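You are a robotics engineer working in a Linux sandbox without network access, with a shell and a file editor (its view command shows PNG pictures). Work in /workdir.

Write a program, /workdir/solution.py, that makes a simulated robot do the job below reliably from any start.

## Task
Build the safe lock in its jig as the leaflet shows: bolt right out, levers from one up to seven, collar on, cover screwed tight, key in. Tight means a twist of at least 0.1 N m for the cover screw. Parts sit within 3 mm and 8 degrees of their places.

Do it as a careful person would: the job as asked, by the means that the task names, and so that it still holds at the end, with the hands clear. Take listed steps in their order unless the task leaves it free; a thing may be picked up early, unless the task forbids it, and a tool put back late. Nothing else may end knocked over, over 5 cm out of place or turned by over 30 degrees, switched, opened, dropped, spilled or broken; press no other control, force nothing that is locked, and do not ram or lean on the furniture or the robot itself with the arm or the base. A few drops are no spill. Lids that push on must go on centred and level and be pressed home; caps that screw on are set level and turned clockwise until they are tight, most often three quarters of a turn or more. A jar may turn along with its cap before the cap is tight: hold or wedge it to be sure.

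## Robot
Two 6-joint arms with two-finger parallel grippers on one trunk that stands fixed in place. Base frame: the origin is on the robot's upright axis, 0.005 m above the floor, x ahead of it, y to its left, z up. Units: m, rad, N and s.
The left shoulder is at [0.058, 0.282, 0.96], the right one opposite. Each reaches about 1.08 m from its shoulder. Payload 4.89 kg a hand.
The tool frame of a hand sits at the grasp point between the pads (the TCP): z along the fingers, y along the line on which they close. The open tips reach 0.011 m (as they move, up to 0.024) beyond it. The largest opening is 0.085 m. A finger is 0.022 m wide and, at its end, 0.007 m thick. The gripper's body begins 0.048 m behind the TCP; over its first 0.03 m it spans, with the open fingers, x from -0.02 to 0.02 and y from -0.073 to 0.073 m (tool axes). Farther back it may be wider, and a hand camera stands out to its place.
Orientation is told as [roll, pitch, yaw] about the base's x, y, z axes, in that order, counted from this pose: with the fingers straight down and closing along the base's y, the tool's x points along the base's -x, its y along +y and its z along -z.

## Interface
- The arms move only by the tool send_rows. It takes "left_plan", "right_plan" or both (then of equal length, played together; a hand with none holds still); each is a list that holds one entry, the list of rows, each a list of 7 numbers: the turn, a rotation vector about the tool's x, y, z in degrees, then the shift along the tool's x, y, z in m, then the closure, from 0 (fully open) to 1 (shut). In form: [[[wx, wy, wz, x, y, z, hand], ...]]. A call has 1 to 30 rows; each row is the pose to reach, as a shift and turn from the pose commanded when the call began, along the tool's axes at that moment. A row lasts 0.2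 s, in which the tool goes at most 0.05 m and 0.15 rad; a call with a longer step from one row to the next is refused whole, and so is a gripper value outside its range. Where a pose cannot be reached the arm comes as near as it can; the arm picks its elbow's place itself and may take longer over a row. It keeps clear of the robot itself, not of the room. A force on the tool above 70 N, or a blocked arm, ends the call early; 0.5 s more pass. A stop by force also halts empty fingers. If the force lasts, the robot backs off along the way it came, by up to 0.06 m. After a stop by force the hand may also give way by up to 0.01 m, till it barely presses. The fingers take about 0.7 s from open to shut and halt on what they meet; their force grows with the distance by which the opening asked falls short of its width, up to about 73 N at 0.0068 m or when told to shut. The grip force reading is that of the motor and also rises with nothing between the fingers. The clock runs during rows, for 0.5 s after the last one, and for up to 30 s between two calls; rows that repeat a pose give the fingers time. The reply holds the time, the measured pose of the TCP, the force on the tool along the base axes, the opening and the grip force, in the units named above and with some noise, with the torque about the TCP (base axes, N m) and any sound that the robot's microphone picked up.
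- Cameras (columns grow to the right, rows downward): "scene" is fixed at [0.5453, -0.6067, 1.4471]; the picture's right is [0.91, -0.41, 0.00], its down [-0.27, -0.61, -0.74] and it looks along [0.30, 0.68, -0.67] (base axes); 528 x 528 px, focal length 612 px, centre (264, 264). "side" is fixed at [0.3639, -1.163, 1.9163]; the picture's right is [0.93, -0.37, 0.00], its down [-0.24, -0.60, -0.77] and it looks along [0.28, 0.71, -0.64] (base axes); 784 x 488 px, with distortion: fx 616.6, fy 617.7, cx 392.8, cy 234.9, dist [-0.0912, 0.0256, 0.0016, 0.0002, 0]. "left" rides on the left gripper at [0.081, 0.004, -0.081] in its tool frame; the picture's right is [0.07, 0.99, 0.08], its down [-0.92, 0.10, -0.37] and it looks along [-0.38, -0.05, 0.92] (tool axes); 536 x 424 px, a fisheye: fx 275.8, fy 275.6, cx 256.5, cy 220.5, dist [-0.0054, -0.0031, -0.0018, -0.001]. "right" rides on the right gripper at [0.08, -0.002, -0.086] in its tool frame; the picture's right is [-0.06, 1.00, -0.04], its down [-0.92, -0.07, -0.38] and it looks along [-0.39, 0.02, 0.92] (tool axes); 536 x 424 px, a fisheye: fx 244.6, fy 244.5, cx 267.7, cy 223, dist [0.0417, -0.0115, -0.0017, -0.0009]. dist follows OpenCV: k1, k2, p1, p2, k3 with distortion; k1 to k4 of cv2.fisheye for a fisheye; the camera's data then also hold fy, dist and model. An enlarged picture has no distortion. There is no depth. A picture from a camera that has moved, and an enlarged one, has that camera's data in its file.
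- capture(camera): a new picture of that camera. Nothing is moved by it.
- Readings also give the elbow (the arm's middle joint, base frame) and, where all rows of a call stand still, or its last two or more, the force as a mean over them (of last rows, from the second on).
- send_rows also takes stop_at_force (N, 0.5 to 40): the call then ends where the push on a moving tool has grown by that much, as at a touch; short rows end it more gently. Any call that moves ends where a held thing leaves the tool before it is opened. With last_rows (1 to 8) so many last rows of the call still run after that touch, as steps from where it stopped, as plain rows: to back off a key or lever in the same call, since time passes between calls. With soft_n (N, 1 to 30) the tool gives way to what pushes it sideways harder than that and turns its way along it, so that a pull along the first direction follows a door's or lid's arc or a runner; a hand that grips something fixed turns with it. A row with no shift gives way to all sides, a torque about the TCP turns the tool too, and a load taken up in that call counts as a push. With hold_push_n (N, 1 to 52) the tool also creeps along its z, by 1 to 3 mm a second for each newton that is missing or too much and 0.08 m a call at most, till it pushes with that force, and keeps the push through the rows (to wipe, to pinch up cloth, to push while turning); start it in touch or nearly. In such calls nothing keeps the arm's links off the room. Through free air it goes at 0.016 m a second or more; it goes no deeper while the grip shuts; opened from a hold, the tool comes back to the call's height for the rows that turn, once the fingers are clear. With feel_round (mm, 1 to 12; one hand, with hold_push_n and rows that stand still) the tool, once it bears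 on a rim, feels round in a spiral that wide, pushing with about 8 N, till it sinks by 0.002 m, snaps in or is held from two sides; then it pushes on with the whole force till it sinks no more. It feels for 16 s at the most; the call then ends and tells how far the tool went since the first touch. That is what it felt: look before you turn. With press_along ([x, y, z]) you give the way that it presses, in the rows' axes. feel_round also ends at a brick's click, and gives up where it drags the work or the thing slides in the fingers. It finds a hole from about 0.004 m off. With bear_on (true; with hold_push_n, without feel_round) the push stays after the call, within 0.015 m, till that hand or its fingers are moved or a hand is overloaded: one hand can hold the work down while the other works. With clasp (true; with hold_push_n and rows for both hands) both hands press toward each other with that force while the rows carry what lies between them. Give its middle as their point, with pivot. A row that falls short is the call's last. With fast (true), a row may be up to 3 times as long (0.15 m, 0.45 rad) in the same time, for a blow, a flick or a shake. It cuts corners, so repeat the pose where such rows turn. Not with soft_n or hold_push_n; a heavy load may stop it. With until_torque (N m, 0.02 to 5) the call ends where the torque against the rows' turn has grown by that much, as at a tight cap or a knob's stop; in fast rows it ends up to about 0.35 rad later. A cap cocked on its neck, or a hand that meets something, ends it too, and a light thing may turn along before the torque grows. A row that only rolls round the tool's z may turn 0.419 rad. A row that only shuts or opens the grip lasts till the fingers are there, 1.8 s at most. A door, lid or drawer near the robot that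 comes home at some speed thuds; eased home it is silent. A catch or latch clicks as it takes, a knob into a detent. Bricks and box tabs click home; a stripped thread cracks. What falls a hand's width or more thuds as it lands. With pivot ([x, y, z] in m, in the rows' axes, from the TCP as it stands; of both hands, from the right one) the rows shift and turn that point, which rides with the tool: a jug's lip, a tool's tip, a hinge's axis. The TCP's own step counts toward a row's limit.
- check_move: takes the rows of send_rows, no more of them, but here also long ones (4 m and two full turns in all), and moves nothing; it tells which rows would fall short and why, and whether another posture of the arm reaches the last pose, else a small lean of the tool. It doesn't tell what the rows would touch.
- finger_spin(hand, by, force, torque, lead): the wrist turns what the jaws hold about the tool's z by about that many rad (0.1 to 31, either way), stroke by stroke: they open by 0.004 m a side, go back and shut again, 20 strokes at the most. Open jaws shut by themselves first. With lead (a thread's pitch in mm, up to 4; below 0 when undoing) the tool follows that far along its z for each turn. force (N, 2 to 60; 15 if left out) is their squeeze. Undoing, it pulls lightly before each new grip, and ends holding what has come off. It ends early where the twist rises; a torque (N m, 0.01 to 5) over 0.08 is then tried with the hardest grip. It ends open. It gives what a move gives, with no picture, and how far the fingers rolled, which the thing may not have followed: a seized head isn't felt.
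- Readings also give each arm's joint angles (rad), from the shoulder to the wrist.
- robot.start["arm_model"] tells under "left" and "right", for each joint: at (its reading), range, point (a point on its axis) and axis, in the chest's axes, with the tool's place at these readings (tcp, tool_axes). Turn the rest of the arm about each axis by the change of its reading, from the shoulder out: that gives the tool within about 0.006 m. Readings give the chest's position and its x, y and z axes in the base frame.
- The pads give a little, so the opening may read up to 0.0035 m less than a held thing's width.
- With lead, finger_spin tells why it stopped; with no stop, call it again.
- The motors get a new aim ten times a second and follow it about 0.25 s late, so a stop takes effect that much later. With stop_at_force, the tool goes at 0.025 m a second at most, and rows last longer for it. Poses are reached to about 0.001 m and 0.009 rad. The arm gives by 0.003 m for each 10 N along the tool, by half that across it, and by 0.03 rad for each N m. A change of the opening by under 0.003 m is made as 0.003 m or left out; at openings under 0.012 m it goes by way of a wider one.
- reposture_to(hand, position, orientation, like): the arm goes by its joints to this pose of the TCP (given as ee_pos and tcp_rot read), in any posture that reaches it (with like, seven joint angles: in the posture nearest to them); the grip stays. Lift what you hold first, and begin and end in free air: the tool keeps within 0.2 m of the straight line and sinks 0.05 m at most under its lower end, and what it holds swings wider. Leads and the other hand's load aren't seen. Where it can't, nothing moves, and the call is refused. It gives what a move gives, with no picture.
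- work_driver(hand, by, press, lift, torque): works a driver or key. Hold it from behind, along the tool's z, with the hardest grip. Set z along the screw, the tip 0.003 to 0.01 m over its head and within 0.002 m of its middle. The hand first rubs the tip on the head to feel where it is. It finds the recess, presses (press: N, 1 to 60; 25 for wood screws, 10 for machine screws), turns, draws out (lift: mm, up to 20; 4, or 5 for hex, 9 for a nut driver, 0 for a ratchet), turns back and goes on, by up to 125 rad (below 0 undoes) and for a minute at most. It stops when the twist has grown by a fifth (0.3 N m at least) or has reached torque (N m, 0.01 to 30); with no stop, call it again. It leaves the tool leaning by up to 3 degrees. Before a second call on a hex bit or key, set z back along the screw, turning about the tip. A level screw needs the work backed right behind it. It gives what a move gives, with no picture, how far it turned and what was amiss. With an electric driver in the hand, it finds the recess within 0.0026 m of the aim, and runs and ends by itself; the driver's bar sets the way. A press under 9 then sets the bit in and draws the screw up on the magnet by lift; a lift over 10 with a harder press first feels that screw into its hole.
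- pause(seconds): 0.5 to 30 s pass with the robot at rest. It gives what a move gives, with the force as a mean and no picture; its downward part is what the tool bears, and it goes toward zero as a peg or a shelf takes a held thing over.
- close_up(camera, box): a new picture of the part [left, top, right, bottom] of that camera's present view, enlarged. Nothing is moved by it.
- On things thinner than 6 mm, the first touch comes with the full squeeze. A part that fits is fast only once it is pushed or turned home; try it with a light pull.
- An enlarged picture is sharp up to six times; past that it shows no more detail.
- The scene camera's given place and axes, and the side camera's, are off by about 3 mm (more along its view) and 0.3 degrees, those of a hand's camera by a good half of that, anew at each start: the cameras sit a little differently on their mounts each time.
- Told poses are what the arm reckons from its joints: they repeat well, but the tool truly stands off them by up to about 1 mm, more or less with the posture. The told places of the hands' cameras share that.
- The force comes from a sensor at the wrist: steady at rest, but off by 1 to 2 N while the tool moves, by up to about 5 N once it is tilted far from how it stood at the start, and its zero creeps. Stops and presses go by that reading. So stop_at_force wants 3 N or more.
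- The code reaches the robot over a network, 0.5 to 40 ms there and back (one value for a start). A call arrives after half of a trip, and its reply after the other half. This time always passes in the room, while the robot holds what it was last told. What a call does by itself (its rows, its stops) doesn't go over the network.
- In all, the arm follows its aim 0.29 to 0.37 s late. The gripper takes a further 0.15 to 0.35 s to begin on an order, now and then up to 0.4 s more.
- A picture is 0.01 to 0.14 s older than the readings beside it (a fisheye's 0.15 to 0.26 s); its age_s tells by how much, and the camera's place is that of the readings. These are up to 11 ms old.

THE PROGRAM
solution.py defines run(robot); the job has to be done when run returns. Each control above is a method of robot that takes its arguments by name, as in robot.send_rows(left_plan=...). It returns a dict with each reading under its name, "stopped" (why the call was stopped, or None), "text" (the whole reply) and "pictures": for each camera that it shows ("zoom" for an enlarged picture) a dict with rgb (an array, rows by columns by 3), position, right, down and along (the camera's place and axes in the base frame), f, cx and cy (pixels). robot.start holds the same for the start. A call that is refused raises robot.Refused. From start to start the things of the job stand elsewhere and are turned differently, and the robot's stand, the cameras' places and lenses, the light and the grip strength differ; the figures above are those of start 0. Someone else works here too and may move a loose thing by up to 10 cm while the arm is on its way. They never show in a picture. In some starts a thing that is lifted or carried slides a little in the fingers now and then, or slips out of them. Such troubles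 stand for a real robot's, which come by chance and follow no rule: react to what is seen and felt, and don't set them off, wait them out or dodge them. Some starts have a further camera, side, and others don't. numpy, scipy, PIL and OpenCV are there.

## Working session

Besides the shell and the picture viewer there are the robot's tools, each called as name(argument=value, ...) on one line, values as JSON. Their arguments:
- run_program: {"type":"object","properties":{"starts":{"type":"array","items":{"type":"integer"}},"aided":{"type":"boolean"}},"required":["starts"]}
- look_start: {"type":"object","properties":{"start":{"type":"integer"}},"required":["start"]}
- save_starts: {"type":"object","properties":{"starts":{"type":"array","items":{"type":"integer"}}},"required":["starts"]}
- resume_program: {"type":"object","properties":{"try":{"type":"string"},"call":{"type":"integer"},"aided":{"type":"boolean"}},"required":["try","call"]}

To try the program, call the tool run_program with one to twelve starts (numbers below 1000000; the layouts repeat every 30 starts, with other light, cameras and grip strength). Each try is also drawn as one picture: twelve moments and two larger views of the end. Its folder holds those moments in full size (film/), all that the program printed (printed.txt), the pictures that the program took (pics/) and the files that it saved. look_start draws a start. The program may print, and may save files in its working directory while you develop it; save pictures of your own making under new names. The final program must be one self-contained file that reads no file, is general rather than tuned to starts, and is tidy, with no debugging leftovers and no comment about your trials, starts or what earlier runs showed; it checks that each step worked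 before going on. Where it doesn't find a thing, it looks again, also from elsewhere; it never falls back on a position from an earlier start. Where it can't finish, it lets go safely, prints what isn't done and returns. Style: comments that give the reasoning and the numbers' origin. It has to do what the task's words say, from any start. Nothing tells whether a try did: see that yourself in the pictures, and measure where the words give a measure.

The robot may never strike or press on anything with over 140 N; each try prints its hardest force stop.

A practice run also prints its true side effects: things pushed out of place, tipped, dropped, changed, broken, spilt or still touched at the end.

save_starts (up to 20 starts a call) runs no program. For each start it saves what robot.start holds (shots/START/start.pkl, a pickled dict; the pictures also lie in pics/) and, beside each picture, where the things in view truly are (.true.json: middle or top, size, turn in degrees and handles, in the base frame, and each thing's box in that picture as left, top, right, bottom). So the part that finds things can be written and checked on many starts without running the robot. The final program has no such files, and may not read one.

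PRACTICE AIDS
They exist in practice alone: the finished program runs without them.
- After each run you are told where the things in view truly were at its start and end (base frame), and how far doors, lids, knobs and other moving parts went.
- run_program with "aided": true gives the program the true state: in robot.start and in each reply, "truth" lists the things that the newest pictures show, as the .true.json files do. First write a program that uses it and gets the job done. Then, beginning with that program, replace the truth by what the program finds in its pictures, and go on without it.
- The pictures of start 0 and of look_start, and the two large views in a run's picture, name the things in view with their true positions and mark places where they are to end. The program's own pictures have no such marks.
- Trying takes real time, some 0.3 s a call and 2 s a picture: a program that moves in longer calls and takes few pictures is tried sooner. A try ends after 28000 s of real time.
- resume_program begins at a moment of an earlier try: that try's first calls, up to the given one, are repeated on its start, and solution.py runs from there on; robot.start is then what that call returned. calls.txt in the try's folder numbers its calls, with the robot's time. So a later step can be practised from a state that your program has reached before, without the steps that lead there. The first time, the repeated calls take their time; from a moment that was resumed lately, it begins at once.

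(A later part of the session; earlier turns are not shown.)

```bash
cd /workdir && ls && wc -l src/*.py && cat build.sh
```

```text
D0.pkl
D1.pkl
__pycache__
a1.py
build.sh
calls.py
cases
d1.py
d2.py
d3.py
d4.py
dev.py
drv.py
ed.py
ev.py
fits.py
m1.py
m2.py
m3.py
m4.py
m5.py
m6.py
m7.py
meas.py
mont.py
old
p0.pkl
p1.pkl
pics
replay.py
resume.py
runs
seats.py
shots
sl.sh
solution.py
src
st.py
start0
t1.py
t2.py
t3.py
truth.py
v
    89 src/a_geom.py
   115 src/b_model.py
   160 src/c_parts.py
   164 src/d_view.py
   191 src/e_arm.py
   104 src/f_find.py
   313 src/g_job.py
   169 src/h_finder.py
   396 src/i_fitter.py
    68 src/k_screws.py
    13 src/m_run.py
    34 src/x1.py
    22 src/x2.py
     8 src/x3.py
    46 src/x_base.py
    28 src/x_drv.py
    28 src/x_drv2.py
    33 src/x_drv3.py
    86 src/z_dev.py
  2067 total
#!/bin/bash
cd /workdir; cat src/[a-w]_*.py src/z_dev.py > solution.py; python3 -m py_compile solution.py
```

```bash
cd /workdir && cat src/a_geom.py src/b_model.py
```

```text
import functools
import itertools
import operator

import cv2
import numpy as np
from scipy.optimize import least_squares, linear_sum_assignment
from scipy.spatial.transform import Rotation

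MM = 0.001
DEG = np.pi / 180
inv = np.linalg.inv
norm = np.linalg.norm
first_of = operator.itemgetter(0)


class Trouble(Exception):
    """A step cannot be finished."""


class Slipped(Exception):
    """A part has left the fingers."""


# ---------------------------------------------------------------- poses (4 x 4 matrices)

def shift(x=0.0, y=0.0, z=0.0):
    pose = np.eye(4)
    pose[:3, 3] = x, y, z
    return pose


def turn(x=0.0, y=0.0, z=0.0):
    """The turn by a rotation vector."""
    pose = np.eye(4)
    pose[:3, :3] = cv2.Rodrigues(np.array([x, y, z], float))[0]
    return pose


def nudge(six):
    """The pose made of a shift (first three numbers) and a rotation vector."""
    return shift(*six[:3]) @ turn(*six[3:6])


def apply(pose, points):
    return np.asarray(points, float) @ pose[:3, :3].T + pose[:3, 3]


def place_of(pose):
    return pose[:3, 3]


def rotvec_of(pose):
    return Rotation.from_matrix(pose[:3, :3]).as_rotvec()


def yaw_of(pose):
    return np.arctan2(pose[1, 0], pose[0, 0])


def tilt_of(pose):
    return np.arccos(np.clip(pose[2, 2], -1, 1))


def raised(pose, height):
    return shift(z=height) @ pose


def apart(a, b):
    """Distance and angle between two poses."""
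    return norm(place_of(a) - place_of(b)), norm(rotvec_of(inv(a) @ b))


def direction(vector):
    return vector / max(norm(vector), 1e-9)


def axes_of(y, z):
    """The turn whose y axis is y, and whose z axis is as near to z as it can be."""
    pose = np.eye(4)
    x = direction(np.cross(y, z))
    pose[:3, :3] = np.column_stack([x, direction(y), np.cross(x, direction(y))])
    return pose


def wrap(angle):
    return (angle + np.pi) % (2 * np.pi) - np.pi


# ---------------------------------------------------------------- shapes

def circle(x, y, diameter):
    angles = np.linspace(0, 2 * np.pi, 32, endpoint=False)
    return np.c_[x + diameter / 2 * np.cos(angles), y + diameter / 2 * np.sin(angles)]


def oblong(x0, x1, y0, y1, radius=0.0):
    """A rectangle, anticlockwise, with corners rounded by radius."""
    if not radius:
        return np.array([(x1, y1), (x0, y1), (x0, y0), (x1, y0)], float)
    centres = oblong(x0 + radius, x1 - radius, y0 + radius, y1 - radius)
    return np.array([centre + radius * np.array([np.cos(a), np.sin(a)])
                     for k, centre in enumerate(centres)
                     for a in (k + np.linspace(0, 1, 5)) * np.pi / 2])


class Shape:
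    """A thing as convex prisms, and points on the edges that a camera can see of it.

    It is described in mm, and kept in m and multiplied by this start's scale.
    """

    def __init__(self, scale=1.0, spacing=1.5, exactness=0.12):
        self.unit = scale * MM
        self.spacing = spacing
        self.exactness = exactness * MM
        self.solids = []
        self.points = np.zeros((0, 3))
        self.tangents = np.zeros((0, 3))
        # The two faces beside each point of a round wall: it is an edge only where it is the
        # outline, i.e. where one face is seen and the other not. Zero for a sharp edge.
        self.faces = np.zeros((0, 2, 3))
        # The side from which each point counts, and that of the lines drawn next. Zero for any side.
        self.sides = np.zeros((0, 3))
        self.side = (0, 0, 0)

    def line(self, corners, faces=None, frame=np.eye(3)):
        corners = np.asarray(corners, float) @ frame.T
        steps = np.diff(corners, axis=0)
        lengths = norm(steps, axis=1)
        ends = np.cumsum(lengths)
        count = max(2, int(round(ends[-1] / self.spacing)))
        along = (np.arange(count) + 0.5) * ends[-1] / count
        piece = np.searchsorted(ends, along)
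        tangents = steps[piece] / lengths[piece, None]
        points = corners[piece + 1] - tangents * (ends[piece] - along)[:, None]
        faces = np.zeros((2, 3)) if faces is None else faces @ frame.T
        self.points = np.r_[self.points, points * self.unit]
        self.tangents = np.r_[self.tangents, tangents]
        self.faces = np.r_[self.faces, np.tile(faces, (count, 1, 1))]
        self.sides = np.r_[self.sides, np.tile(self.side, (count, 1))]
        return self

    def loop(self, outline, z, frame=np.eye(3)):
        closed = np.r_[outline, outline[:1]]
        return self.line(np.c_[closed, np.full(len(closed), z)], frame=frame)

    def prism(self, outline, z0, z1, edges="top side foot", frame=np.eye(3)):
        outline = np.asarray(outline, float)
        steps = np.roll(outline, -1, axis=0) - outline
        normals = np.c_[steps[:, 1], -steps[:, 0], np.zeros(len(steps))]
        normals /= norm(normals, axis=1)[:, None]
        offsets = np.r_[np.sum(normals[:, :2] * outline, axis=1), z1, -z0]
        self.solids.append((np.r_[normals, [(0, 0, 1), (0, 0, -1)]] @ frame.T, offsets * self.unit))
        if "top" in edges:
            self.loop(outline, z1, frame)
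        if "foot" in edges:
            self.loop(outline, z0, frame)
        if "side" in edges:
            for k, (x, y) in enumerate(outline):
                faces = normals[[k - 1, k]]
                self.line([(x, y, z0), (x, y, z1)], faces if faces[0] @ faces[1] > 0.8 else None, frame)
        return self

    def cone(self, z0, outline0, z1, outline1):
        """A smooth piece that joins two round outlines of like shape."""
        starts, ends = (np.c_[outline, np.full(len(outline), z)] for outline, z in ((outline0, z0), (outline1, z1)))
        normals = np.cross(np.roll(starts, -1, axis=0) - starts, ends - starts)
        normals /= norm(normals, axis=1)[:, None]
        offsets = np.r_[np.sum(normals * starts, axis=1), z1, -z0]
        self.solids.append((np.r_[normals, [(0, 0, 1), (0, 0, -1)]], offsets * self.unit))
        for k, corners in enumerate(zip(starts, ends)):
            self.line(corners, normals[[k - 1, k]])
        return self

    @property
    def radius(self):
        return norm(self.points - self.points.mean(axis=0), axis=1).max()

    def hides(self, points, eye, margin):
        """Which points have the shape, grown by margin, between them and the eye."""
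        hidden = np.zeros(len(points), bool)
        for normals, offsets in self.solids:
            rate = (eye - points) @ normals.T
            rate[np.abs(rate) < 1e-12] = 1e-12
            crossing = (offsets + margin - points @ normals.T) / rate
            enters = np.where(rate < 0, crossing, 0).max(axis=1, initial=0)
            leaves = np.where(rate > 0, crossing, 1).min(axis=1, initial=1)
            hidden |= enters < leaves
        return hidden

    def distance(self, points):
        """About how far each point is outside the shape (below 0: inside)."""
        return np.min([(points @ normals.T - offsets).max(axis=1) for normals, offsets in self.solids], axis=0)

    def edges_from(self, eye):
        """The edge points, and their tangents, that the shape shows to an eye."""
        facing = np.einsum("nij,nj->ni", self.faces, eye - self.points)
        shown = np.sum(self.sides * (eye - self.points), axis=1) >= 0
        chosen = np.flatnonzero(shown & (facing[:, 0] * facing[:, 1] <= 0))
        chosen = chosen[~self.hides(self.points[chosen], eye, -0.05 * MM)]
        return self.points[chosen], self.tangents[chosen]
```

```bash
cd /workdir && cat src/c_parts.py
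```

```text
# ---------------------------------------------------------------- the kit
# Sizes are in mm, measured in close-ups, for a case 120 mm long. The whole kit is some percent
# larger or smaller at each start, which the survey of the jig measures. The case's frame lies
# midway between its screw bosses at the height of the rim; the bolt shoots along its +x.

BENCH_Z = -40.9
PLATE_Z = -28.9
FLOOR_Z = -25.1
POST = (-34.6, 7.25)
POST_TOP = 5.9
DOWEL = (48.15, -29.35)
SCREW_HOLES = ((-48.15, -29.35), (48.15, 29.35))
KEYHOLE = (0.0, -19.8)
DOTS = [(20.22 * k, -70.75) for k in range(-3, 4)]  # the jig's legend: marks 1 to 7
TAIL = 2.4  # thickness of the bolt's tail
LEVER = 2.35
LEVER_SIDE = 12.38
COLLAR = 4.2
COVER = 2.7
ESCUTCHEON = 14.1
SCREW = 17.4
HEAD = 4.1
TRAY = 8.1
RAIL = 17.8
BLOCK = 25.0
SOCKETS = ((-47.8, 2.6), (-4.8, 0.0), (38.9, 0.0))  # in the block, for the key and the screws
# The screwdriver's cross-sections: distance from the tip, height and width.
DRIVER = ((0, 1.2, 1.2), (3.4, 5.9, 5.9), (15.8, 5.9, 5.9), (42, 23, 23), (44.7, 27.4, 27.6),
          (53.3, 24.4, 25.7), (62.5, 30.2, 33.1), (84.4, 31.7, 34.7), (91.2, 19.5, 21.3))

ABOVE, BELOW, ANY_SIDE = (0, 0, 1), (0, 0, -1), (0, 0, 0)
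ACROSS_X = np.array([[0, 0, 1], [1, 0, 0], [0, 1, 0]], float)  # an outline in (y, z), drawn out along x
ACROSS_Y = np.array([[0, 1, 0], [0, 0, 1], [1, 0, 0]], float)  # an outline in (z, x), drawn out along y


def jig_shape(scale):
    shape = Shape(scale, 1.8).prism(oblong(-91.5, 101, -82.2, 62, 2), BENCH_Z, PLATE_Z - 1, "top")
    for x, y in DOTS:
        shape.loop(circle(x, y, 15.2), PLATE_Z)
    shape.prism(oblong(-60, 60, -40.9, 39.85), PLATE_Z, FLOOR_Z, "")
    for wall in ((-60, 60, -40.9, -37.5), (-60, 60, 36.6, 39.85), (-60, -56.65, -37.5, 36.6),
                 (56.65, 60, -37.5, -6.95), (56.65, 60, 21.65, 36.6)):
        shape.prism(oblong(*wall), PLATE_Z, -0.6, "top")  # the rim's bevel puts its edges lower
    for x, y in SCREW_HOLES:
        shape.prism(circle(x, y, 12.65), FLOOR_Z, 0, "top").loop(circle(x, y, 5.45), 0)
    shape.prism(circle(*DOWEL, 11.5), FLOOR_Z, 0, "")
    for x, y in (POST, DOWEL):
        shape.prism(circle(x, y, 5.3), FLOOR_Z, 3.5, "").loop(circle(x, y, 3.15), POST_TOP - 0.1)
    return shape


def tray_shape():
    """Its frame lies under the collar's peg. Seven rails carry the levers."""
    shape = Shape(spacing=2.0).prism(oblong(-135, 55, -203, 35), 0, TRAY, "")
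    for x, y in list(itertools.product((0, -99.5), -55.7 * np.arange(4)))[1:]:
        shape.prism(oblong(x - 26, x + 26, y - 7.5, y + 7.5), TRAY, RAIL, "top")
    return shape.prism(circle(0, 0, 9), TRAY, RAIL, "top")


def block_shape(scale):
    return Shape(scale, 2.5).prism(oblong(-71.8, 71.8, -26, 26), 0, BLOCK)


def bolt_shape(scale):
    """Its frame lies at the far end of its slot, where the post stands when the bolt is right out."""
    shape = Shape(scale).prism(oblong(-13.6, 112, -13.5, 13.5, 2), 0, TAIL, "")
    shape.prism(oblong(69.9, 114.2, -13.35, 13.35), 0, 18.7)
    shape.prism(oblong(48.3, 51.7, -1.7, 1.7), TAIL, 23.6, "top side")
    for z, shape.side in ((TAIL, ANY_SIDE), (0, BELOW)):
        shape.spacing = 1.5
        shape.line([(70, 13.5, z), (-13.6, 13.5, z), (-13.6, -13.5, z), (70, -13.5, z)])
        shape.spacing = 0.8
        shape.loop(oblong(-3.4, 16.8, -3.4, 3.4, 3.39), z)
    return shape


def lever_shape(scale, belly=None):
    """Its frame lies in its pivot hole. The belly, which the key lifts, differs from lever to lever."""
    outline = oblong(-9.75, 59.5, -LEVER_SIDE, LEVER_SIDE, 2.8)
    shape = Shape(scale, 1.2).prism(outline, 0, LEVER, "")
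    rim = np.r_[[(50, -LEVER_SIDE)], np.roll(outline, 5, axis=0), [(17, -LEVER_SIDE)]]
    if belly is not None:
        low = -LEVER_SIDE - belly
        bulge = np.array([(17.5, -LEVER_SIDE), (25, low), (43.5, low), (49, -LEVER_SIDE)])
        shape.prism(bulge, 0, LEVER, "")
        rim = np.r_[rim, bulge]
    for z, shape.side in ((LEVER, ABOVE), (0, BELOW)):
        shape.line(np.c_[rim, np.full(len(rim), z)]).loop(circle(0, 0, 6.85), z)
        for x in (6.2, 23.05):  # the borders of the coloured mark
            shape.line([(x, -LEVER_SIDE, z), (x, LEVER_SIDE, z)])
        for mouth, end in ((39.6, 33.15), (46.65, 53.1)):  # the gate's two pockets
            shape.line([(mouth, 4.45, z), (end, 4.45, z), (end, -4.45, z), (mouth, -4.45, z)])
    return shape


def collar_shape(scale):
    return Shape(scale, 0.5).prism(circle(0, 0, 15.4), 0, COLLAR).loop(circle(0, 0, 6.57), COLLAR)


def cover_shape(scale):
    outline = oblong(-60, 60, -40.8, 39.85, 2.5)
    shape = Shape(scale, 1.8).prism(outline, 0, COVER - 0.3, "")
    shape.prism(oblong(-10.35, 10.35, -38.8, 16.9, 4), COVER, ESCUTCHEON - 0.6, "top foot")
    shape.spacing = 1.0
    shape.loop(np.r_[np.roll(circle(*KEYHOLE, 8), 4, axis=0)[:25], [(-2.8, -33.8), (2.8, -33.8)]], ESCUTCHEON - 0.3)
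    for z, shape.side in ((COVER - 0.25, ABOVE), (0, BELOW)):
        shape.spacing = 1.8
        shape.loop(outline, z)
        shape.spacing = 1.0
        for x, y in (POST, DOWEL, *SCREW_HOLES):
            shape.loop(circle(x, y, 7.3), z)
    return shape


def screw_shape(scale):
    """Its frame lies at its tip."""
    shape = Shape(scale, 0.4).prism(circle(0, 0, 5.2), 1.0, SCREW - HEAD, "side foot")
    shape.prism(circle(0, 0, 10.3), SCREW - HEAD, SCREW - 1.25)
    return shape.prism(circle(0, 0, 8.37), SCREW - 1.25, SCREW, "top")


def key_shape(scale):
    """Its frame lies at its tip; the bit points along -y."""
    shape = Shape(scale, 0.8).prism(circle(0, 0, 6.3), 0.8, 60, "side foot")
    shape.prism(oblong(-1.6, 1.6, -11, -3), 1.2, 20.3)
    shape.prism(circle(0, 72.8, 28.9), -1.8, 1.8, "top foot", ACROSS_X)
    for face in (-1.8, 1.8):
        shape.loop(circle(0, 75.5, 10.6), face, ACROSS_X)
    return shape


def driver_shape(scale):
    """The stubby screwdriver. Its frame lies at its tip; its handle is oval, and lies with x up or down."""
    tip, flutes, black, *handle = [(z, circle(0, 0, 1) * size) for z, *size in DRIVER]
    shape = Shape(scale, 0.8, 0.25).cone(*tip, *flutes).cone(*flutes, *black).loop(black[1], black[0])
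    shape.prism(black[1], black[0], handle[0][0], "")  # the bright shank mirrors the room: its outline misleads
    shape.spacing = 1.5
    for front, rear in zip(handle, handle[1:]):
        shape.cone(*front, *rear)
    for z, outline in (handle[1], handle[2], handle[4]):  # its guard, and the borders of its dark band
        shape.loop(outline, z)
    return shape


@functools.lru_cache(maxsize=256)
def hand_shape(opening, margin=0.0):
    """The gripper in its tool frame, grown by margin (mm)."""
    inner, tip = opening / MM / 2, tip_depth(opening) / MM + margin
    shape = Shape()
    for side in (-1, 1):
        shape.spacing = 3.0
        pad = sorted((side * (inner - 0.3 * margin), side * (inner + 7 + margin)))
        shape.prism(oblong(tip - 39, tip, -11 - margin, 11 + margin, 4), *pad, "top foot", ACROSS_Y)
        backing = sorted((side * (inner + 7), side * (inner + 13.5 + margin)))
        shape.prism(oblong(-7.5 - margin, 7.5 + margin, *backing), tip - 40, tip - 5.5, "top side")
        shape.spacing = 15.0
        links = np.array([(inner + 1, tip - 35), (6, -75), (70, -75), (inner + 30, tip - 43), (inner + 15, tip - 35)])
        shape.prism((links * (side, 1))[::side], -16 - 2 * margin, 16 + 2 * margin, "top foot", ACROSS_X)
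    shape.prism(oblong(-20, 20, -30, 30), -80, -48, "").prism(oblong(-58, 40, -43, 43), -200, -76, "top foot")
    return shape.prism(oblong(60, 100, -22, 22), -120, -100, "top")  # the camera, behind its lens
```

```bash
cd /workdir && cat src/d_view.py
```

```text
# ---------------------------------------------------------------- pictures

GAMMA = 2.2


class View:
    """A picture with its camera. `hiders` are the (shape, pose) pairs that block its sight."""

    def __init__(self, picture, mount_error=np.eye(4), hiders=()):
        self.lens = picture
        self.told = shift(*picture["position"])
        axes = np.column_stack([picture["right"], picture["down"], picture["along"]])
        self.told[:3, :3] = Rotation.from_matrix(axes).as_matrix()
        self.pose = self.told @ mount_error
        self.hiders = list(hiders)
        self.memo = {}  # results of search(), which like things share
        self.image = cv2.GaussianBlur(np.asarray(picture["rgb"], np.float32), (0, 0), 0.7)
        self.size = np.array(self.image.shape[1::-1])
        self.explained = np.zeros(self.image.shape[:2], np.uint8)  # where known things have their edges
        # Most of a picture is plain, so the median step between pixels measures its grain.
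        self.grain = max(0.7, float(np.median(norm(self.image[::3, 2:] - self.image[::3, :-2], axis=2))) / 2)

    def through_lens(self, points):
        """Pixels of points given in the camera's frame (the lens models of OpenCV)."""
        lens = self.lens
        x, y, z = points[..., 0], points[..., 1], points[..., 2]
        if lens.get("model") == "fisheye":
            r = np.hypot(x, y) + 1e-12
            angle = np.minimum(np.arctan2(r, z), 1.5)
            gain = angle * np.polyval([*lens["dist"][::-1], 1], angle ** 2) / r
            u, v = x * gain, y * gain
        else:
            u, v = x / np.maximum(z, 1e-4), y / np.maximum(z, 1e-4)
            if lens.get("model") == "radial":
                k1, k2, p1, p2, k3 = lens["dist"]
                r2 = np.minimum(u * u + v * v, 1.5)
                gain = np.polyval([k3, k2, k1, 1], r2)
                u, v = (u * gain + 2 * p1 * u * v + p2 * (r2 + 2 * u * u),
                        v * gain + 2 * p2 * u * v + p1 * (r2 + 2 * v * v))
        return np.stack([lens["f"] * u + lens["cx"], lens.get("fy", lens["f"]) * v + lens["cy"]], axis=-1)

    def pixels(self, points):
        return self.through_lens(apply(inv(self.pose), points))

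    def frames(self, pixels, border=3):
        inside = np.all((pixels >= border) & (pixels <= self.size - 1 - border), axis=-1)
        if self.lens.get("model") == "fisheye":  # its picture is a disc as wide as the frame
            inside &= norm(pixels - (self.lens["cx"], self.lens["cy"]), axis=-1) < 0.98 * self.lens["f"]
        return inside

    def shows(self, points, hiders=()):
        """Which points are in the picture and not behind something known."""
        seen = self.frames(self.pixels(points))
        for shape, pose in [*self.hiders, *hiders]:
            back = inv(pose)
            seen[seen] = ~shape.hides(apply(back, points[seen]), apply(back, place_of(self.pose)), 0.0)
        return seen

    def colours(self, pixels):
        pixels = np.asarray(pixels, np.float32)
        table = pixels.reshape(len(pixels), -1, 2)
        return cv2.remap(self.image, table, None, cv2.INTER_CUBIC,
                         borderMode=cv2.BORDER_REPLICATE).reshape(*pixels.shape[:-1], 3)

    def edges_of(self, shape, pose, hiders=()):
        """A shape's edges in this picture: its points, their pixels and the edges' normals there."""
        points, tangents = shape.edges_from(apply(inv(pose), place_of(self.pose)))
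        seen = self.shows(apply(pose, points), hiders)
        points, tangents = points[seen], tangents[seen]
        pixels = self.pixels(apply(pose, points))
        along = self.pixels(apply(pose, points + 1e-4 * tangents)) - pixels
        along /= norm(along, axis=1)[:, None] + 1e-12
        return points, pixels, along[:, ::-1] * (1, -1)

    def explain(self, scene):
        """Mark the edges of known (shape, pose) pairs, so that they are not taken for those of another thing."""
        self.memo.clear()
        for shape, pose in scene:
            _, pixels, normals = self.edges_of(shape, pose, [(s, raised(p, -MM)) for s, p in scene if p is not pose])
            reach = 1.3 * MM * self.lens["f"] / apart(pose, self.pose)[0]
            for pixel, along in zip(pixels, reach * normals[:, ::-1] * (1, -1)):
                cv2.line(self.explained, *np.rint([pixel - along, pixel + along]).astype(int), 1, int(1.5 * reach) + 1)

    def is_unexplained(self, pixels):
        cells = np.clip(np.rint(pixels).astype(int), 0, self.size - 1)
        return self.explained[cells[..., 1], cells[..., 0]] == 0

    def evidence_for(self, shape, pose, hiders):
        """The share of a shape's edges that are there in the picture, and that nothing known explains."""
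        _, pixels, normals = self.edges_of(shape, pose, hiders)
        if len(pixels) < 8:
            return 0.0
        offsets, weights = self.steps_across(pixels, normals, 2)
        met = np.minimum(1, 1.5 * (weights * (abs(offsets) < 1.3)).max(axis=1))
        return met @ self.is_unexplained(pixels) / len(shape.edges_from(apply(inv(pose), place_of(self.pose)))[0])

    def steps_across(self, pixels, normals, reach):
        """The four strongest colour steps along each normal: their offsets (px) and weights (0 to 1)."""
        offsets = np.arange(-reach - 1.5, reach + 2, 0.5)
        sideways = normals[:, ::-1] * (1, -1)
        lines = pixels[:, None] + offsets[:, None] * normals[:, None]
        profile = np.mean([self.colours(lines + k * sideways[:, None]) for k in (-2, -1, 0, 1, 2)], axis=0)
        here = norm(profile[:, 4:-1] - profile[:, 1:-4], axis=2) / 1.5 / self.grain
        # A lens blurs light, not pixel values: only with the gamma undone does an edge lie where it is steepest.
        light = (np.maximum(profile, 0) / 255) ** GAMMA
        slope = norm(light[:, 3:] - light[:, :-3], axis=2)
        before, middle, after = slope[:, :-2], slope[:, 1:-1], slope[:, 2:]
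        peak = (middle > before) & (middle >= after) & (here > 1.8)
        summit = 0.25 * (after - before) / np.maximum(2 * middle - before - after, 1e-9)
        where = offsets[1:-4] + 0.75 + np.where(peak, summit, 0)
        weight = np.where(peak, here ** 2 / (here ** 2 + 3.0 ** 2), 0)
        # Sharpening leaves a faint echo on both sides of a strong edge.
        weight *= here > 0.3 * cv2.dilate(here, np.ones((1, 13), np.uint8))
        best = np.argsort(-weight, axis=1)[:, :4]
        return np.take_along_axis(where, best, 1), np.take_along_axis(weight, best, 1)


def adjust(shape, views, pose_of, spread, reach, hiders=()):
    """Least-squares fit of a shape's edges to those in the pictures.

    pose_of(x) gives the shape's pose for the unknowns x, which are expected within `spread` of 0.
    Edges are looked for within `reach` (m), then ever nearer.
    Returns x and the share of the edge points that have an edge in the picture.
    """
    spread = np.asarray(spread, float)
    x = np.zeros(len(spread))
    support = 0.0
    for stage in (1.0, 0.5, 0.25, 0.0):
        slopes, offsets, weights, widths = [], [], [], []
        pose = pose_of(x)
        for view in views:
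            points, pixels, normals = view.edges_of(shape, pose, hiders)
            if len(points) < 8:
                continue
            per_metre = view.lens["f"] / norm(apply(pose, points.mean(axis=0)) - place_of(view.pose))
            width = max(0.6, shape.exactness * per_metre, 0.4 * stage * reach * per_metre)
            offset, weight = view.steps_across(pixels, normals, np.ceil(2.5 * width))
            columns = []
            for step in np.diag(spread * 1e-3):
                change = view.pixels(apply(pose_of(x + step), points)) - pixels
                columns.append(np.sum(change * normals, axis=1) * 1e3)
            slopes.append(np.transpose(columns))
            offsets.append(offset)
            weights.append(weight)
            widths.append(np.full(len(points), width))
        if not slopes:
            return x, 0.0
        slopes, offsets, weights, widths = map(np.concatenate, (slopes, offsets, weights, widths))
        rows = np.arange(len(slopes))
        step = np.zeros(len(x))
        for narrowing in (1.4, 1.4, 1.2, 1.0, 1.0, 0.8, 0.8) if stage else (1.0,) * 4:
            misses = offsets - (slopes @ step)[:, None]
            belief = weights * np.exp(-0.5 * (misses / (narrowing * widths[:, None])) ** 2)
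            choice = belief.argmax(axis=1)
            # Neighbouring points err alike, so that four of them count as one.
            trust = belief[rows, choice] / widths ** 2 / 4
            step = np.linalg.solve(slopes.T @ (slopes * trust[:, None]) + np.eye(len(x)),
                                   slopes.T @ (trust * offsets[rows, choice]) - x / spread)
        x = x + step * spread
        near = np.abs(offsets - (slopes @ step)[:, None]) < 1.7 * widths[:, None]
        support = float(np.mean(np.minimum(1, 1.5 * (weights * near).max(axis=1))))
    return x, support
```

```bash
cd /workdir && cat src/e_arm.py src/f_find.py
```

```text
# ---------------------------------------------------------------- the arms

DOWN = np.diag([-1.0, 1.0, -1.0, 1.0])  # the tool's axes at roll = pitch = yaw = 0
WIDEST = 0.085


def tip_depth(opening):
    """How far the fingertips lie beyond the TCP: they swing on 57 mm links, from 11 to 24 mm."""
    return np.sqrt(0.057 ** 2 - (opening / 2 - 0.0065) ** 2) - 0.0331


def tool_pose(place, yaw=0.0, lean=(0.0, 0.0)):
    """Fingers down, turned by yaw, then leant about the base's x and y."""
    return shift(*place) @ turn(*lean) @ turn(z=yaw) @ DOWN


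def lean_of(pose):
    axis = np.array([pose[1, 2], -pose[0, 2]])
    return axis * np.arccos(np.clip(-pose[2, 2], -1, 1)) / max(norm(axis), 1e-9)


class Arm:
    """One arm with its gripper and camera. Poses are those of the TCP in the base frame."""

    def __init__(self, robot, side):
        self.robot = robot
        self.side = side
        self.mount_error = np.eye(4)
        self.read(robot.start)
        self.aim = self.pose
        self.opening = self.width
        self.load = None  # the thing in the fingers
        self.case = None  # the case's pose as this arm reckons it
        self.lens = robot.start["pictures"][side]
        self.mount = inv(self.pose) @ View(self.lens).told

        model = robot.start["arm_model"][side]
        joints, pitch_axis = np.array(model["point"]), np.array(model["axis"][1])
        self.shoulder = joints[0] + robot.start["chest position"]
        self.span = sum(norm(np.cross(joints[b] - joints[a], pitch_axis)) for a, b in ((1, 3), (3, 4)))
        self.sideways = (joints[6] - joints[0]) @ pitch_axis
        self.wrist_link = norm(np.cross(joints[6] - joints[5], model["axis"][6]))
        self.hand_length = abs((model["tcp"] - joints[5]) @ model["axis"][6])
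        self.roll_limit = model["range"][6][1]

    def read(self, reply):
        self.reply = reply
        self.pose = shift(*reply[self.side + "_ee_pos"])
        self.pose[:3, :3] = Rotation.from_euler("xyz", reply[self.side + "_tcp_rot"]).as_matrix()
        self.pose = self.pose @ DOWN
        self.width = reply[self.side + "_gripper_width"]
        self.force = np.array(reply.get(self.side + "_mean force", reply[self.side + "_contact_force"]))
        self.torque = np.array(reply[self.side + "_torque"])

    def posture(self, pose):
        """For a pose: the reach left over (m), the last joint's roll, and the arm's heading."""
        wrist = place_of(pose) - self.hand_length * pose[:3, 2] - self.shoulder
        heading = np.arctan2(wrist[1], wrist[0]) - np.arcsin(np.clip(self.sideways / norm(wrist[:2]), -1, 1))
        pitch_axis = np.array([-np.sin(heading), np.cos(heading), 0])
        link = np.cross(pose[:3, 2], pitch_axis)
        link /= norm(link)
        spare = self.span - norm(np.cross(wrist - self.wrist_link * link, pitch_axis))
        return spare, np.arctan2(-pose[:3, 1] @ link, -pose[:3, 0] @ link), heading

    def reaches(self, pose, spare=0.008):
        """True if the elbow stays a little bent and the last joint off its stop."""
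        left, roll, _ = self.posture(pose)
        return left > spare and abs(roll) < self.roll_limit - 5 * spare

    def unwound_yaw(self, pose):
        """The pose's yaw, counted as the last joint has to go, which cannot pass its stop."""
        _, roll, heading = self.posture(pose)
        yaw = yaw_of(turn(*-lean_of(pose)) @ pose @ DOWN)
        return roll + heading + wrap(yaw - roll - heading)

    def line(self, start, end, step=0.04, angle=0.135):
        """Poses on the straight way, no farther apart than a row may go."""
        a, b = (np.r_[place_of(p), self.unwound_yaw(p), lean_of(p)] for p in (start, end))
        swing = abs(b[3] - a[3]) + norm(b[4:] - a[4:])
        count = max(1, int(np.ceil(max(norm(b[:3] - a[:3]) / step, swing / angle))))
        return [tool_pose(v[:3], v[3], v[4:]) for v in np.linspace(a, b, count + 1)[1:]]

    def follow(self, poses, rest=0, **options):
        """Send poses as rows, the last one `rest` more times. Returns why it stopped early, or None."""
        poses = list(poses) + [poses[-1]] * rest
        closure = float(np.clip(1 - self.opening / WIDEST, 0, 1))
        start = self.aim
        for first in range(0, len(poses), 30):
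            batch = poses[first:first + 30]
            steps = [inv(self.aim) @ pose for pose in batch]
            rows = [[*(rotvec_of(s) / DEG).tolist(), *place_of(s).tolist(), closure] for s in steps]
            self.read(self.robot.send_rows(**{self.side + "_plan": [rows]}, **options))
            stopped = self.reply["stopped"]
            if stopped:
                self.resume_from(self.aim, batch)
            else:
                self.aim = batch[-1]
            if self.load and ("left the tool" in (stopped or "") or self.is_empty()):
                raise Slipped
            if stopped:
                return stopped
        self.trim_aim(*apart(start, self.aim))
        return None

    def is_empty(self):
        """Empty fingers come within a millimetre of the opening asked."""
        return self.width < self.opening + 1.5 * MM

    def resume_from(self, start, poses):
        """After a stop the robot's aim lies on the rows' way, as far along as the tool got, or at the tool."""
        if "measured one" in self.reply["stopped"]:
            self.aim = self.pose
            return
        way = [start] + [p for a, b in zip((start, *poses), poses) for p in self.line(a, b, 0.1 * MM, 0.005)]
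        self.aim = min(way, key=lambda p: norm(((p - self.pose) * (0.1, 0.1, 0.1, 1))))
        self.trim_aim(0, 0)

    def trim_aim(self, travelled, turned):
        """Rows count from the robot's aim, which it does not tell, so it is tracked here.

        The tool lands up to half a millimetre off its aim, at random, and ignores very small
        steps. So the tracked aim only leans toward the measured pose, and only after real moves.
        """
        distance, angle = apart(self.aim, self.pose)
        if norm(self.force) > 6 or norm(self.torque) > 0.4:
            return  # the arm is giving way to a load
        if distance > 3 * MM or angle > 0.025:
            self.aim = self.pose
            return
        error = inv(self.aim) @ self.pose
        self.aim = self.aim @ nudge(np.r_[0.3 * (travelled > 0.035) * place_of(error),
                                          0.25 * (turned > 0.03) * rotvec_of(error)])

    def move(self, *poses, step=0.04, rest=0, **options):
        path = [p for start, end in zip((self.aim, *poses), poses) for p in self.line(start, end, step)]
        return self.follow(path, rest, **options)

    def arc(self, start, spot, angle, sink=0.0):
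        """Rows from a pose, clockwise about the vertical through a spot, sinking on the way."""
        return [shift(*spot) @ shift(z=-sink * t) @ turn(z=-angle * t) @ shift(*-spot) @ start
                for t in np.linspace(0, 1, int(abs(angle) / 0.135) + 2)]

    def align(self, pose, points, tolerance=0.45 * MM):
        """Go to a nearby pose so exactly that the given points of the tool frame are within tolerance."""
        wanted = apply(pose, points)
        for sign in (1, -1, 1.5, -1.5):
            miss = apply(self.pose, points) - wanted
            if norm(miss[:, :2], axis=1).max() < tolerance and abs(miss[:, 2]).max() < 2 * MM:
                return
            # A small detour makes the arm take up a correction that it would otherwise ignore.
            self.move(raised(pose, 2 * MM) @ nudge(sign * np.array([MM, MM, 0, 0, 0, 0.025])), pose, step=0.01, rest=1)

    def feel(self, pose, force=4.0, step=1.2 * MM):
        """Go slowly, and stop at a touch: short rows keep the push small until the stop takes effect."""
        return self.move(pose, step=step, stop_at_force=force)

    def touch_down(self, pose):
        """Feel down toward a pose, and end bearing lightly on what is met. True if something was."""
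        free = self.force[2]
        if not self.feel(pose):
            return False
        for _ in range(4):  # the stop has backed the hand off by a millimetre or two
            self.move(raised(self.aim, -0.9 * MM), rest=2)
            dbg('    touch z %.2f F %.1f' % (self.pose[2, 3] / MM, self.force[2] - free))
            if self.force[2] - free > 2.0:
                break
        return True

    def grip(self, opening):
        self.opening = opening
        return self.follow([self.aim], rest=2)

    def camera_at(self, pose):
        view = View(self.lens)
        view.pose = pose @ self.mount @ self.mount_error
        return view

    def look(self, points=None):
        """A picture from the hand; enlarged on the given points, if any."""
        if points is None:
            picture = self.robot.capture(camera=self.side)["pictures"][self.side]
        else:
            camera = self.camera_at(self.pose)
            pixels = np.clip(camera.pixels(points), 30, camera.size - 30)
            middle = (pixels.min(axis=0) + pixels.max(axis=0)) / 2
            half = np.maximum(pixels.max(axis=0) - middle, 28)  # a smaller box shows no more detail
            box = [int(v) for v in (*(middle - half), *(middle + half))]
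            picture = self.robot.close_up(camera=self.side, box=box)["pictures"]["zoom"]
        return View(picture, self.mount_error, [(hand_shape(self.width, 1.0), self.pose)])


# ---------------------------------------------------------------- finding things in pictures

def refine(shape, pose, view, spread, reach=2.5 * MM, hiders=(), axes=np.eye(4), more_views=()):
    """The best pose near the given one, and its support. spread: three shifts and three turns, in axes."""
    centre = axes.copy()
    centre[:3, 3] = apply(pose, shape.points.mean(axis=0))
    from_centre = inv(centre) @ pose
    x, support = adjust(shape, [view, *more_views], lambda x: centre @ nudge(x) @ from_centre, spread, reach, hiders)
    return centre @ nudge(x) @ from_centre, support


def best_fit(shape, guesses, view, spread, enough=2.0, **options):
    """Refine the guesses in turn, until one has enough support."""
    best = None, -1.0
    for guess in guesses:
        fit = refine(shape, guess, view, spread, **options)
        if fit[1] > best[1] + 0.02:  # between equal fits the earlier guess is the likelier
            best = fit
        if best[1] > enough:
            break
    return best


def spread_of(sideways, height, tilt, yaw):
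    """How far a pose may be off, from mm and degrees."""
    return np.array([sideways * MM, sideways * MM, height * MM, tilt * DEG, tilt * DEG, yaw * DEG])


def edge_directions(view, grid, height):
    """The picture seen from above on a level plane, as edge strength times exp(2i * edge direction)."""
    pixels = view.pixels(np.dstack([grid, np.full(grid.shape[:2], height)]))
    top_view = cv2.GaussianBlur(view.colours(pixels), (0, 0), 0.7)
    along_x, along_y = np.gradient(top_view, axis=(0, 1))
    slope = along_y - 1j * along_x
    faint = (1.2 * view.grain + 0.025 * top_view.mean(axis=2)) ** 2  # grain of the sensor and of the wood
    field = (slope ** 2).sum(axis=2) / ((abs(slope) ** 2).sum(axis=2) + 3 * faint)
    return field * view.frames(pixels) * view.is_unexplained(pixels)


def search(shape, lying, view, middle, half, yaws, count, cell):
    """Likely poses of a shape that lies as in `lying`, but shifted and turned anywhere in a square."""
    centre = apply(lying, shape.points.mean(axis=0))
    lying = shift(*-centre[:2]) @ lying
    points, tangents = shape.edges_from(apply(inv(lying), (0.001, 0.002, centre[2] + 2)))
    points, tangents = apply(lying, points), tangents @ lying[:3, :3].T
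    level = np.flatnonzero(abs(tangents[:, 2]) < 0.9)
    level = level[::len(level) // 160 + 1]
    points, directions = points[level], np.arctan2(tangents[level, 1], tangents[level, 0])

    # Edges at different heights are looked up in top views of their own, which undoes the parallax.
    size, rim = int(2 * half / cell), int(shape.radius / cell) + 2
    ticks = (np.arange(size + 2 * rim) - rim) * cell - half
    grid = np.dstack(np.meshgrid(middle[0] + ticks, middle[1] + ticks, indexing="ij"))
    layers = np.round(points[:, 2] / (3 * cell)).astype(int)
    agreement = view.memo.setdefault((*middle[:2], size, rim, cell), {})  # in percent, for 12 directions
    for layer in set(layers) - set(agreement):
        field = edge_directions(view, grid, 3 * cell * layer)
        agreement[layer] = [(100 * field * np.exp(-2j * np.pi * k / 12)).real.astype(np.int16) for k in range(12)]

    best, best_yaw = np.zeros((size, size), np.int16), np.zeros((size, size))
    for yaw in yaws:
        cells = np.round(apply(turn(z=yaw), points)[:, :2] / cell).astype(int) + rim
        bins = np.round((directions + yaw) * 12 / np.pi).astype(int) % 12
        score = np.zeros_like(best)
        for (i, j), layer, k in zip(cells.tolist(), layers.tolist(), bins.tolist()):
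            score += agreement[layer][k][i:i + size, j:j + size]
        best_yaw[score > best] = yaw
        best = np.maximum(best, score)

    found, gap = [], max(3, rim // 3)
    for _ in range(count):
        i, j = np.unravel_index(best.argmax(), best.shape)
        pose = shift(*grid[i + rim, j + rim]) @ turn(z=best_yaw[i, j]) @ lying
        found.append((best[i, j] / 100 / len(points), pose))
        best[max(0, i - gap):i + gap, max(0, j - gap):j + gap] = 0
    return found


def read_mark(view, pose, digit_height):
    """A numbered mark whose middle lies at pose: its digit's pattern and its ground colour."""
    across, up = np.meshgrid(np.linspace(-0.52, 0.52, 16), np.linspace(-0.62, 0.62, 20))
    patch = view.colours(view.pixels(apply(pose, np.dstack([across, up, 0 * up]) * digit_height)))
    ground = np.median(np.r_[patch[:, 0], patch[:, -1]], axis=0)
    pattern = cv2.GaussianBlur(norm(patch - ground, axis=2), (0, 0), 0.8)
    pattern -= pattern.mean()
    return pattern.ravel() / (norm(pattern) + 1e-6), np.log(np.maximum(ground, 0) + 20)


def mark_mismatch(a, b):
    """About 0 for the same digit on the same colour. Colour counts little, as paints and exposures differ."""
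    tint = a[1] - b[1]
    return 1 - a[0] @ b[0] + 0.15 * norm(tint - 0.8 * tint.mean())


def measure_belly(view, pose, scale):
    """How far a lever's belly stands out (mm): where the brass ends, going outwards."""
    bellies = np.arange(-1, 7.5, 0.1)
    x, y = np.meshgrid(np.linspace(27, 42, 20), -LEVER_SIDE - bellies)
    profile = view.colours(view.pixels(apply(pose, np.dstack([x, y, 0 * x + LEVER]) * scale * MM))).mean(axis=1)
    slope = norm(np.gradient(profile, axis=0), axis=1)
    peaks = np.flatnonzero((slope >= np.roll(slope, 1)) & (slope >= np.roll(slope, -1)) & (slope >= 0.5 * slope.max()))
    return float(np.clip(bellies[peaks[0]], 0.2, 7))
```

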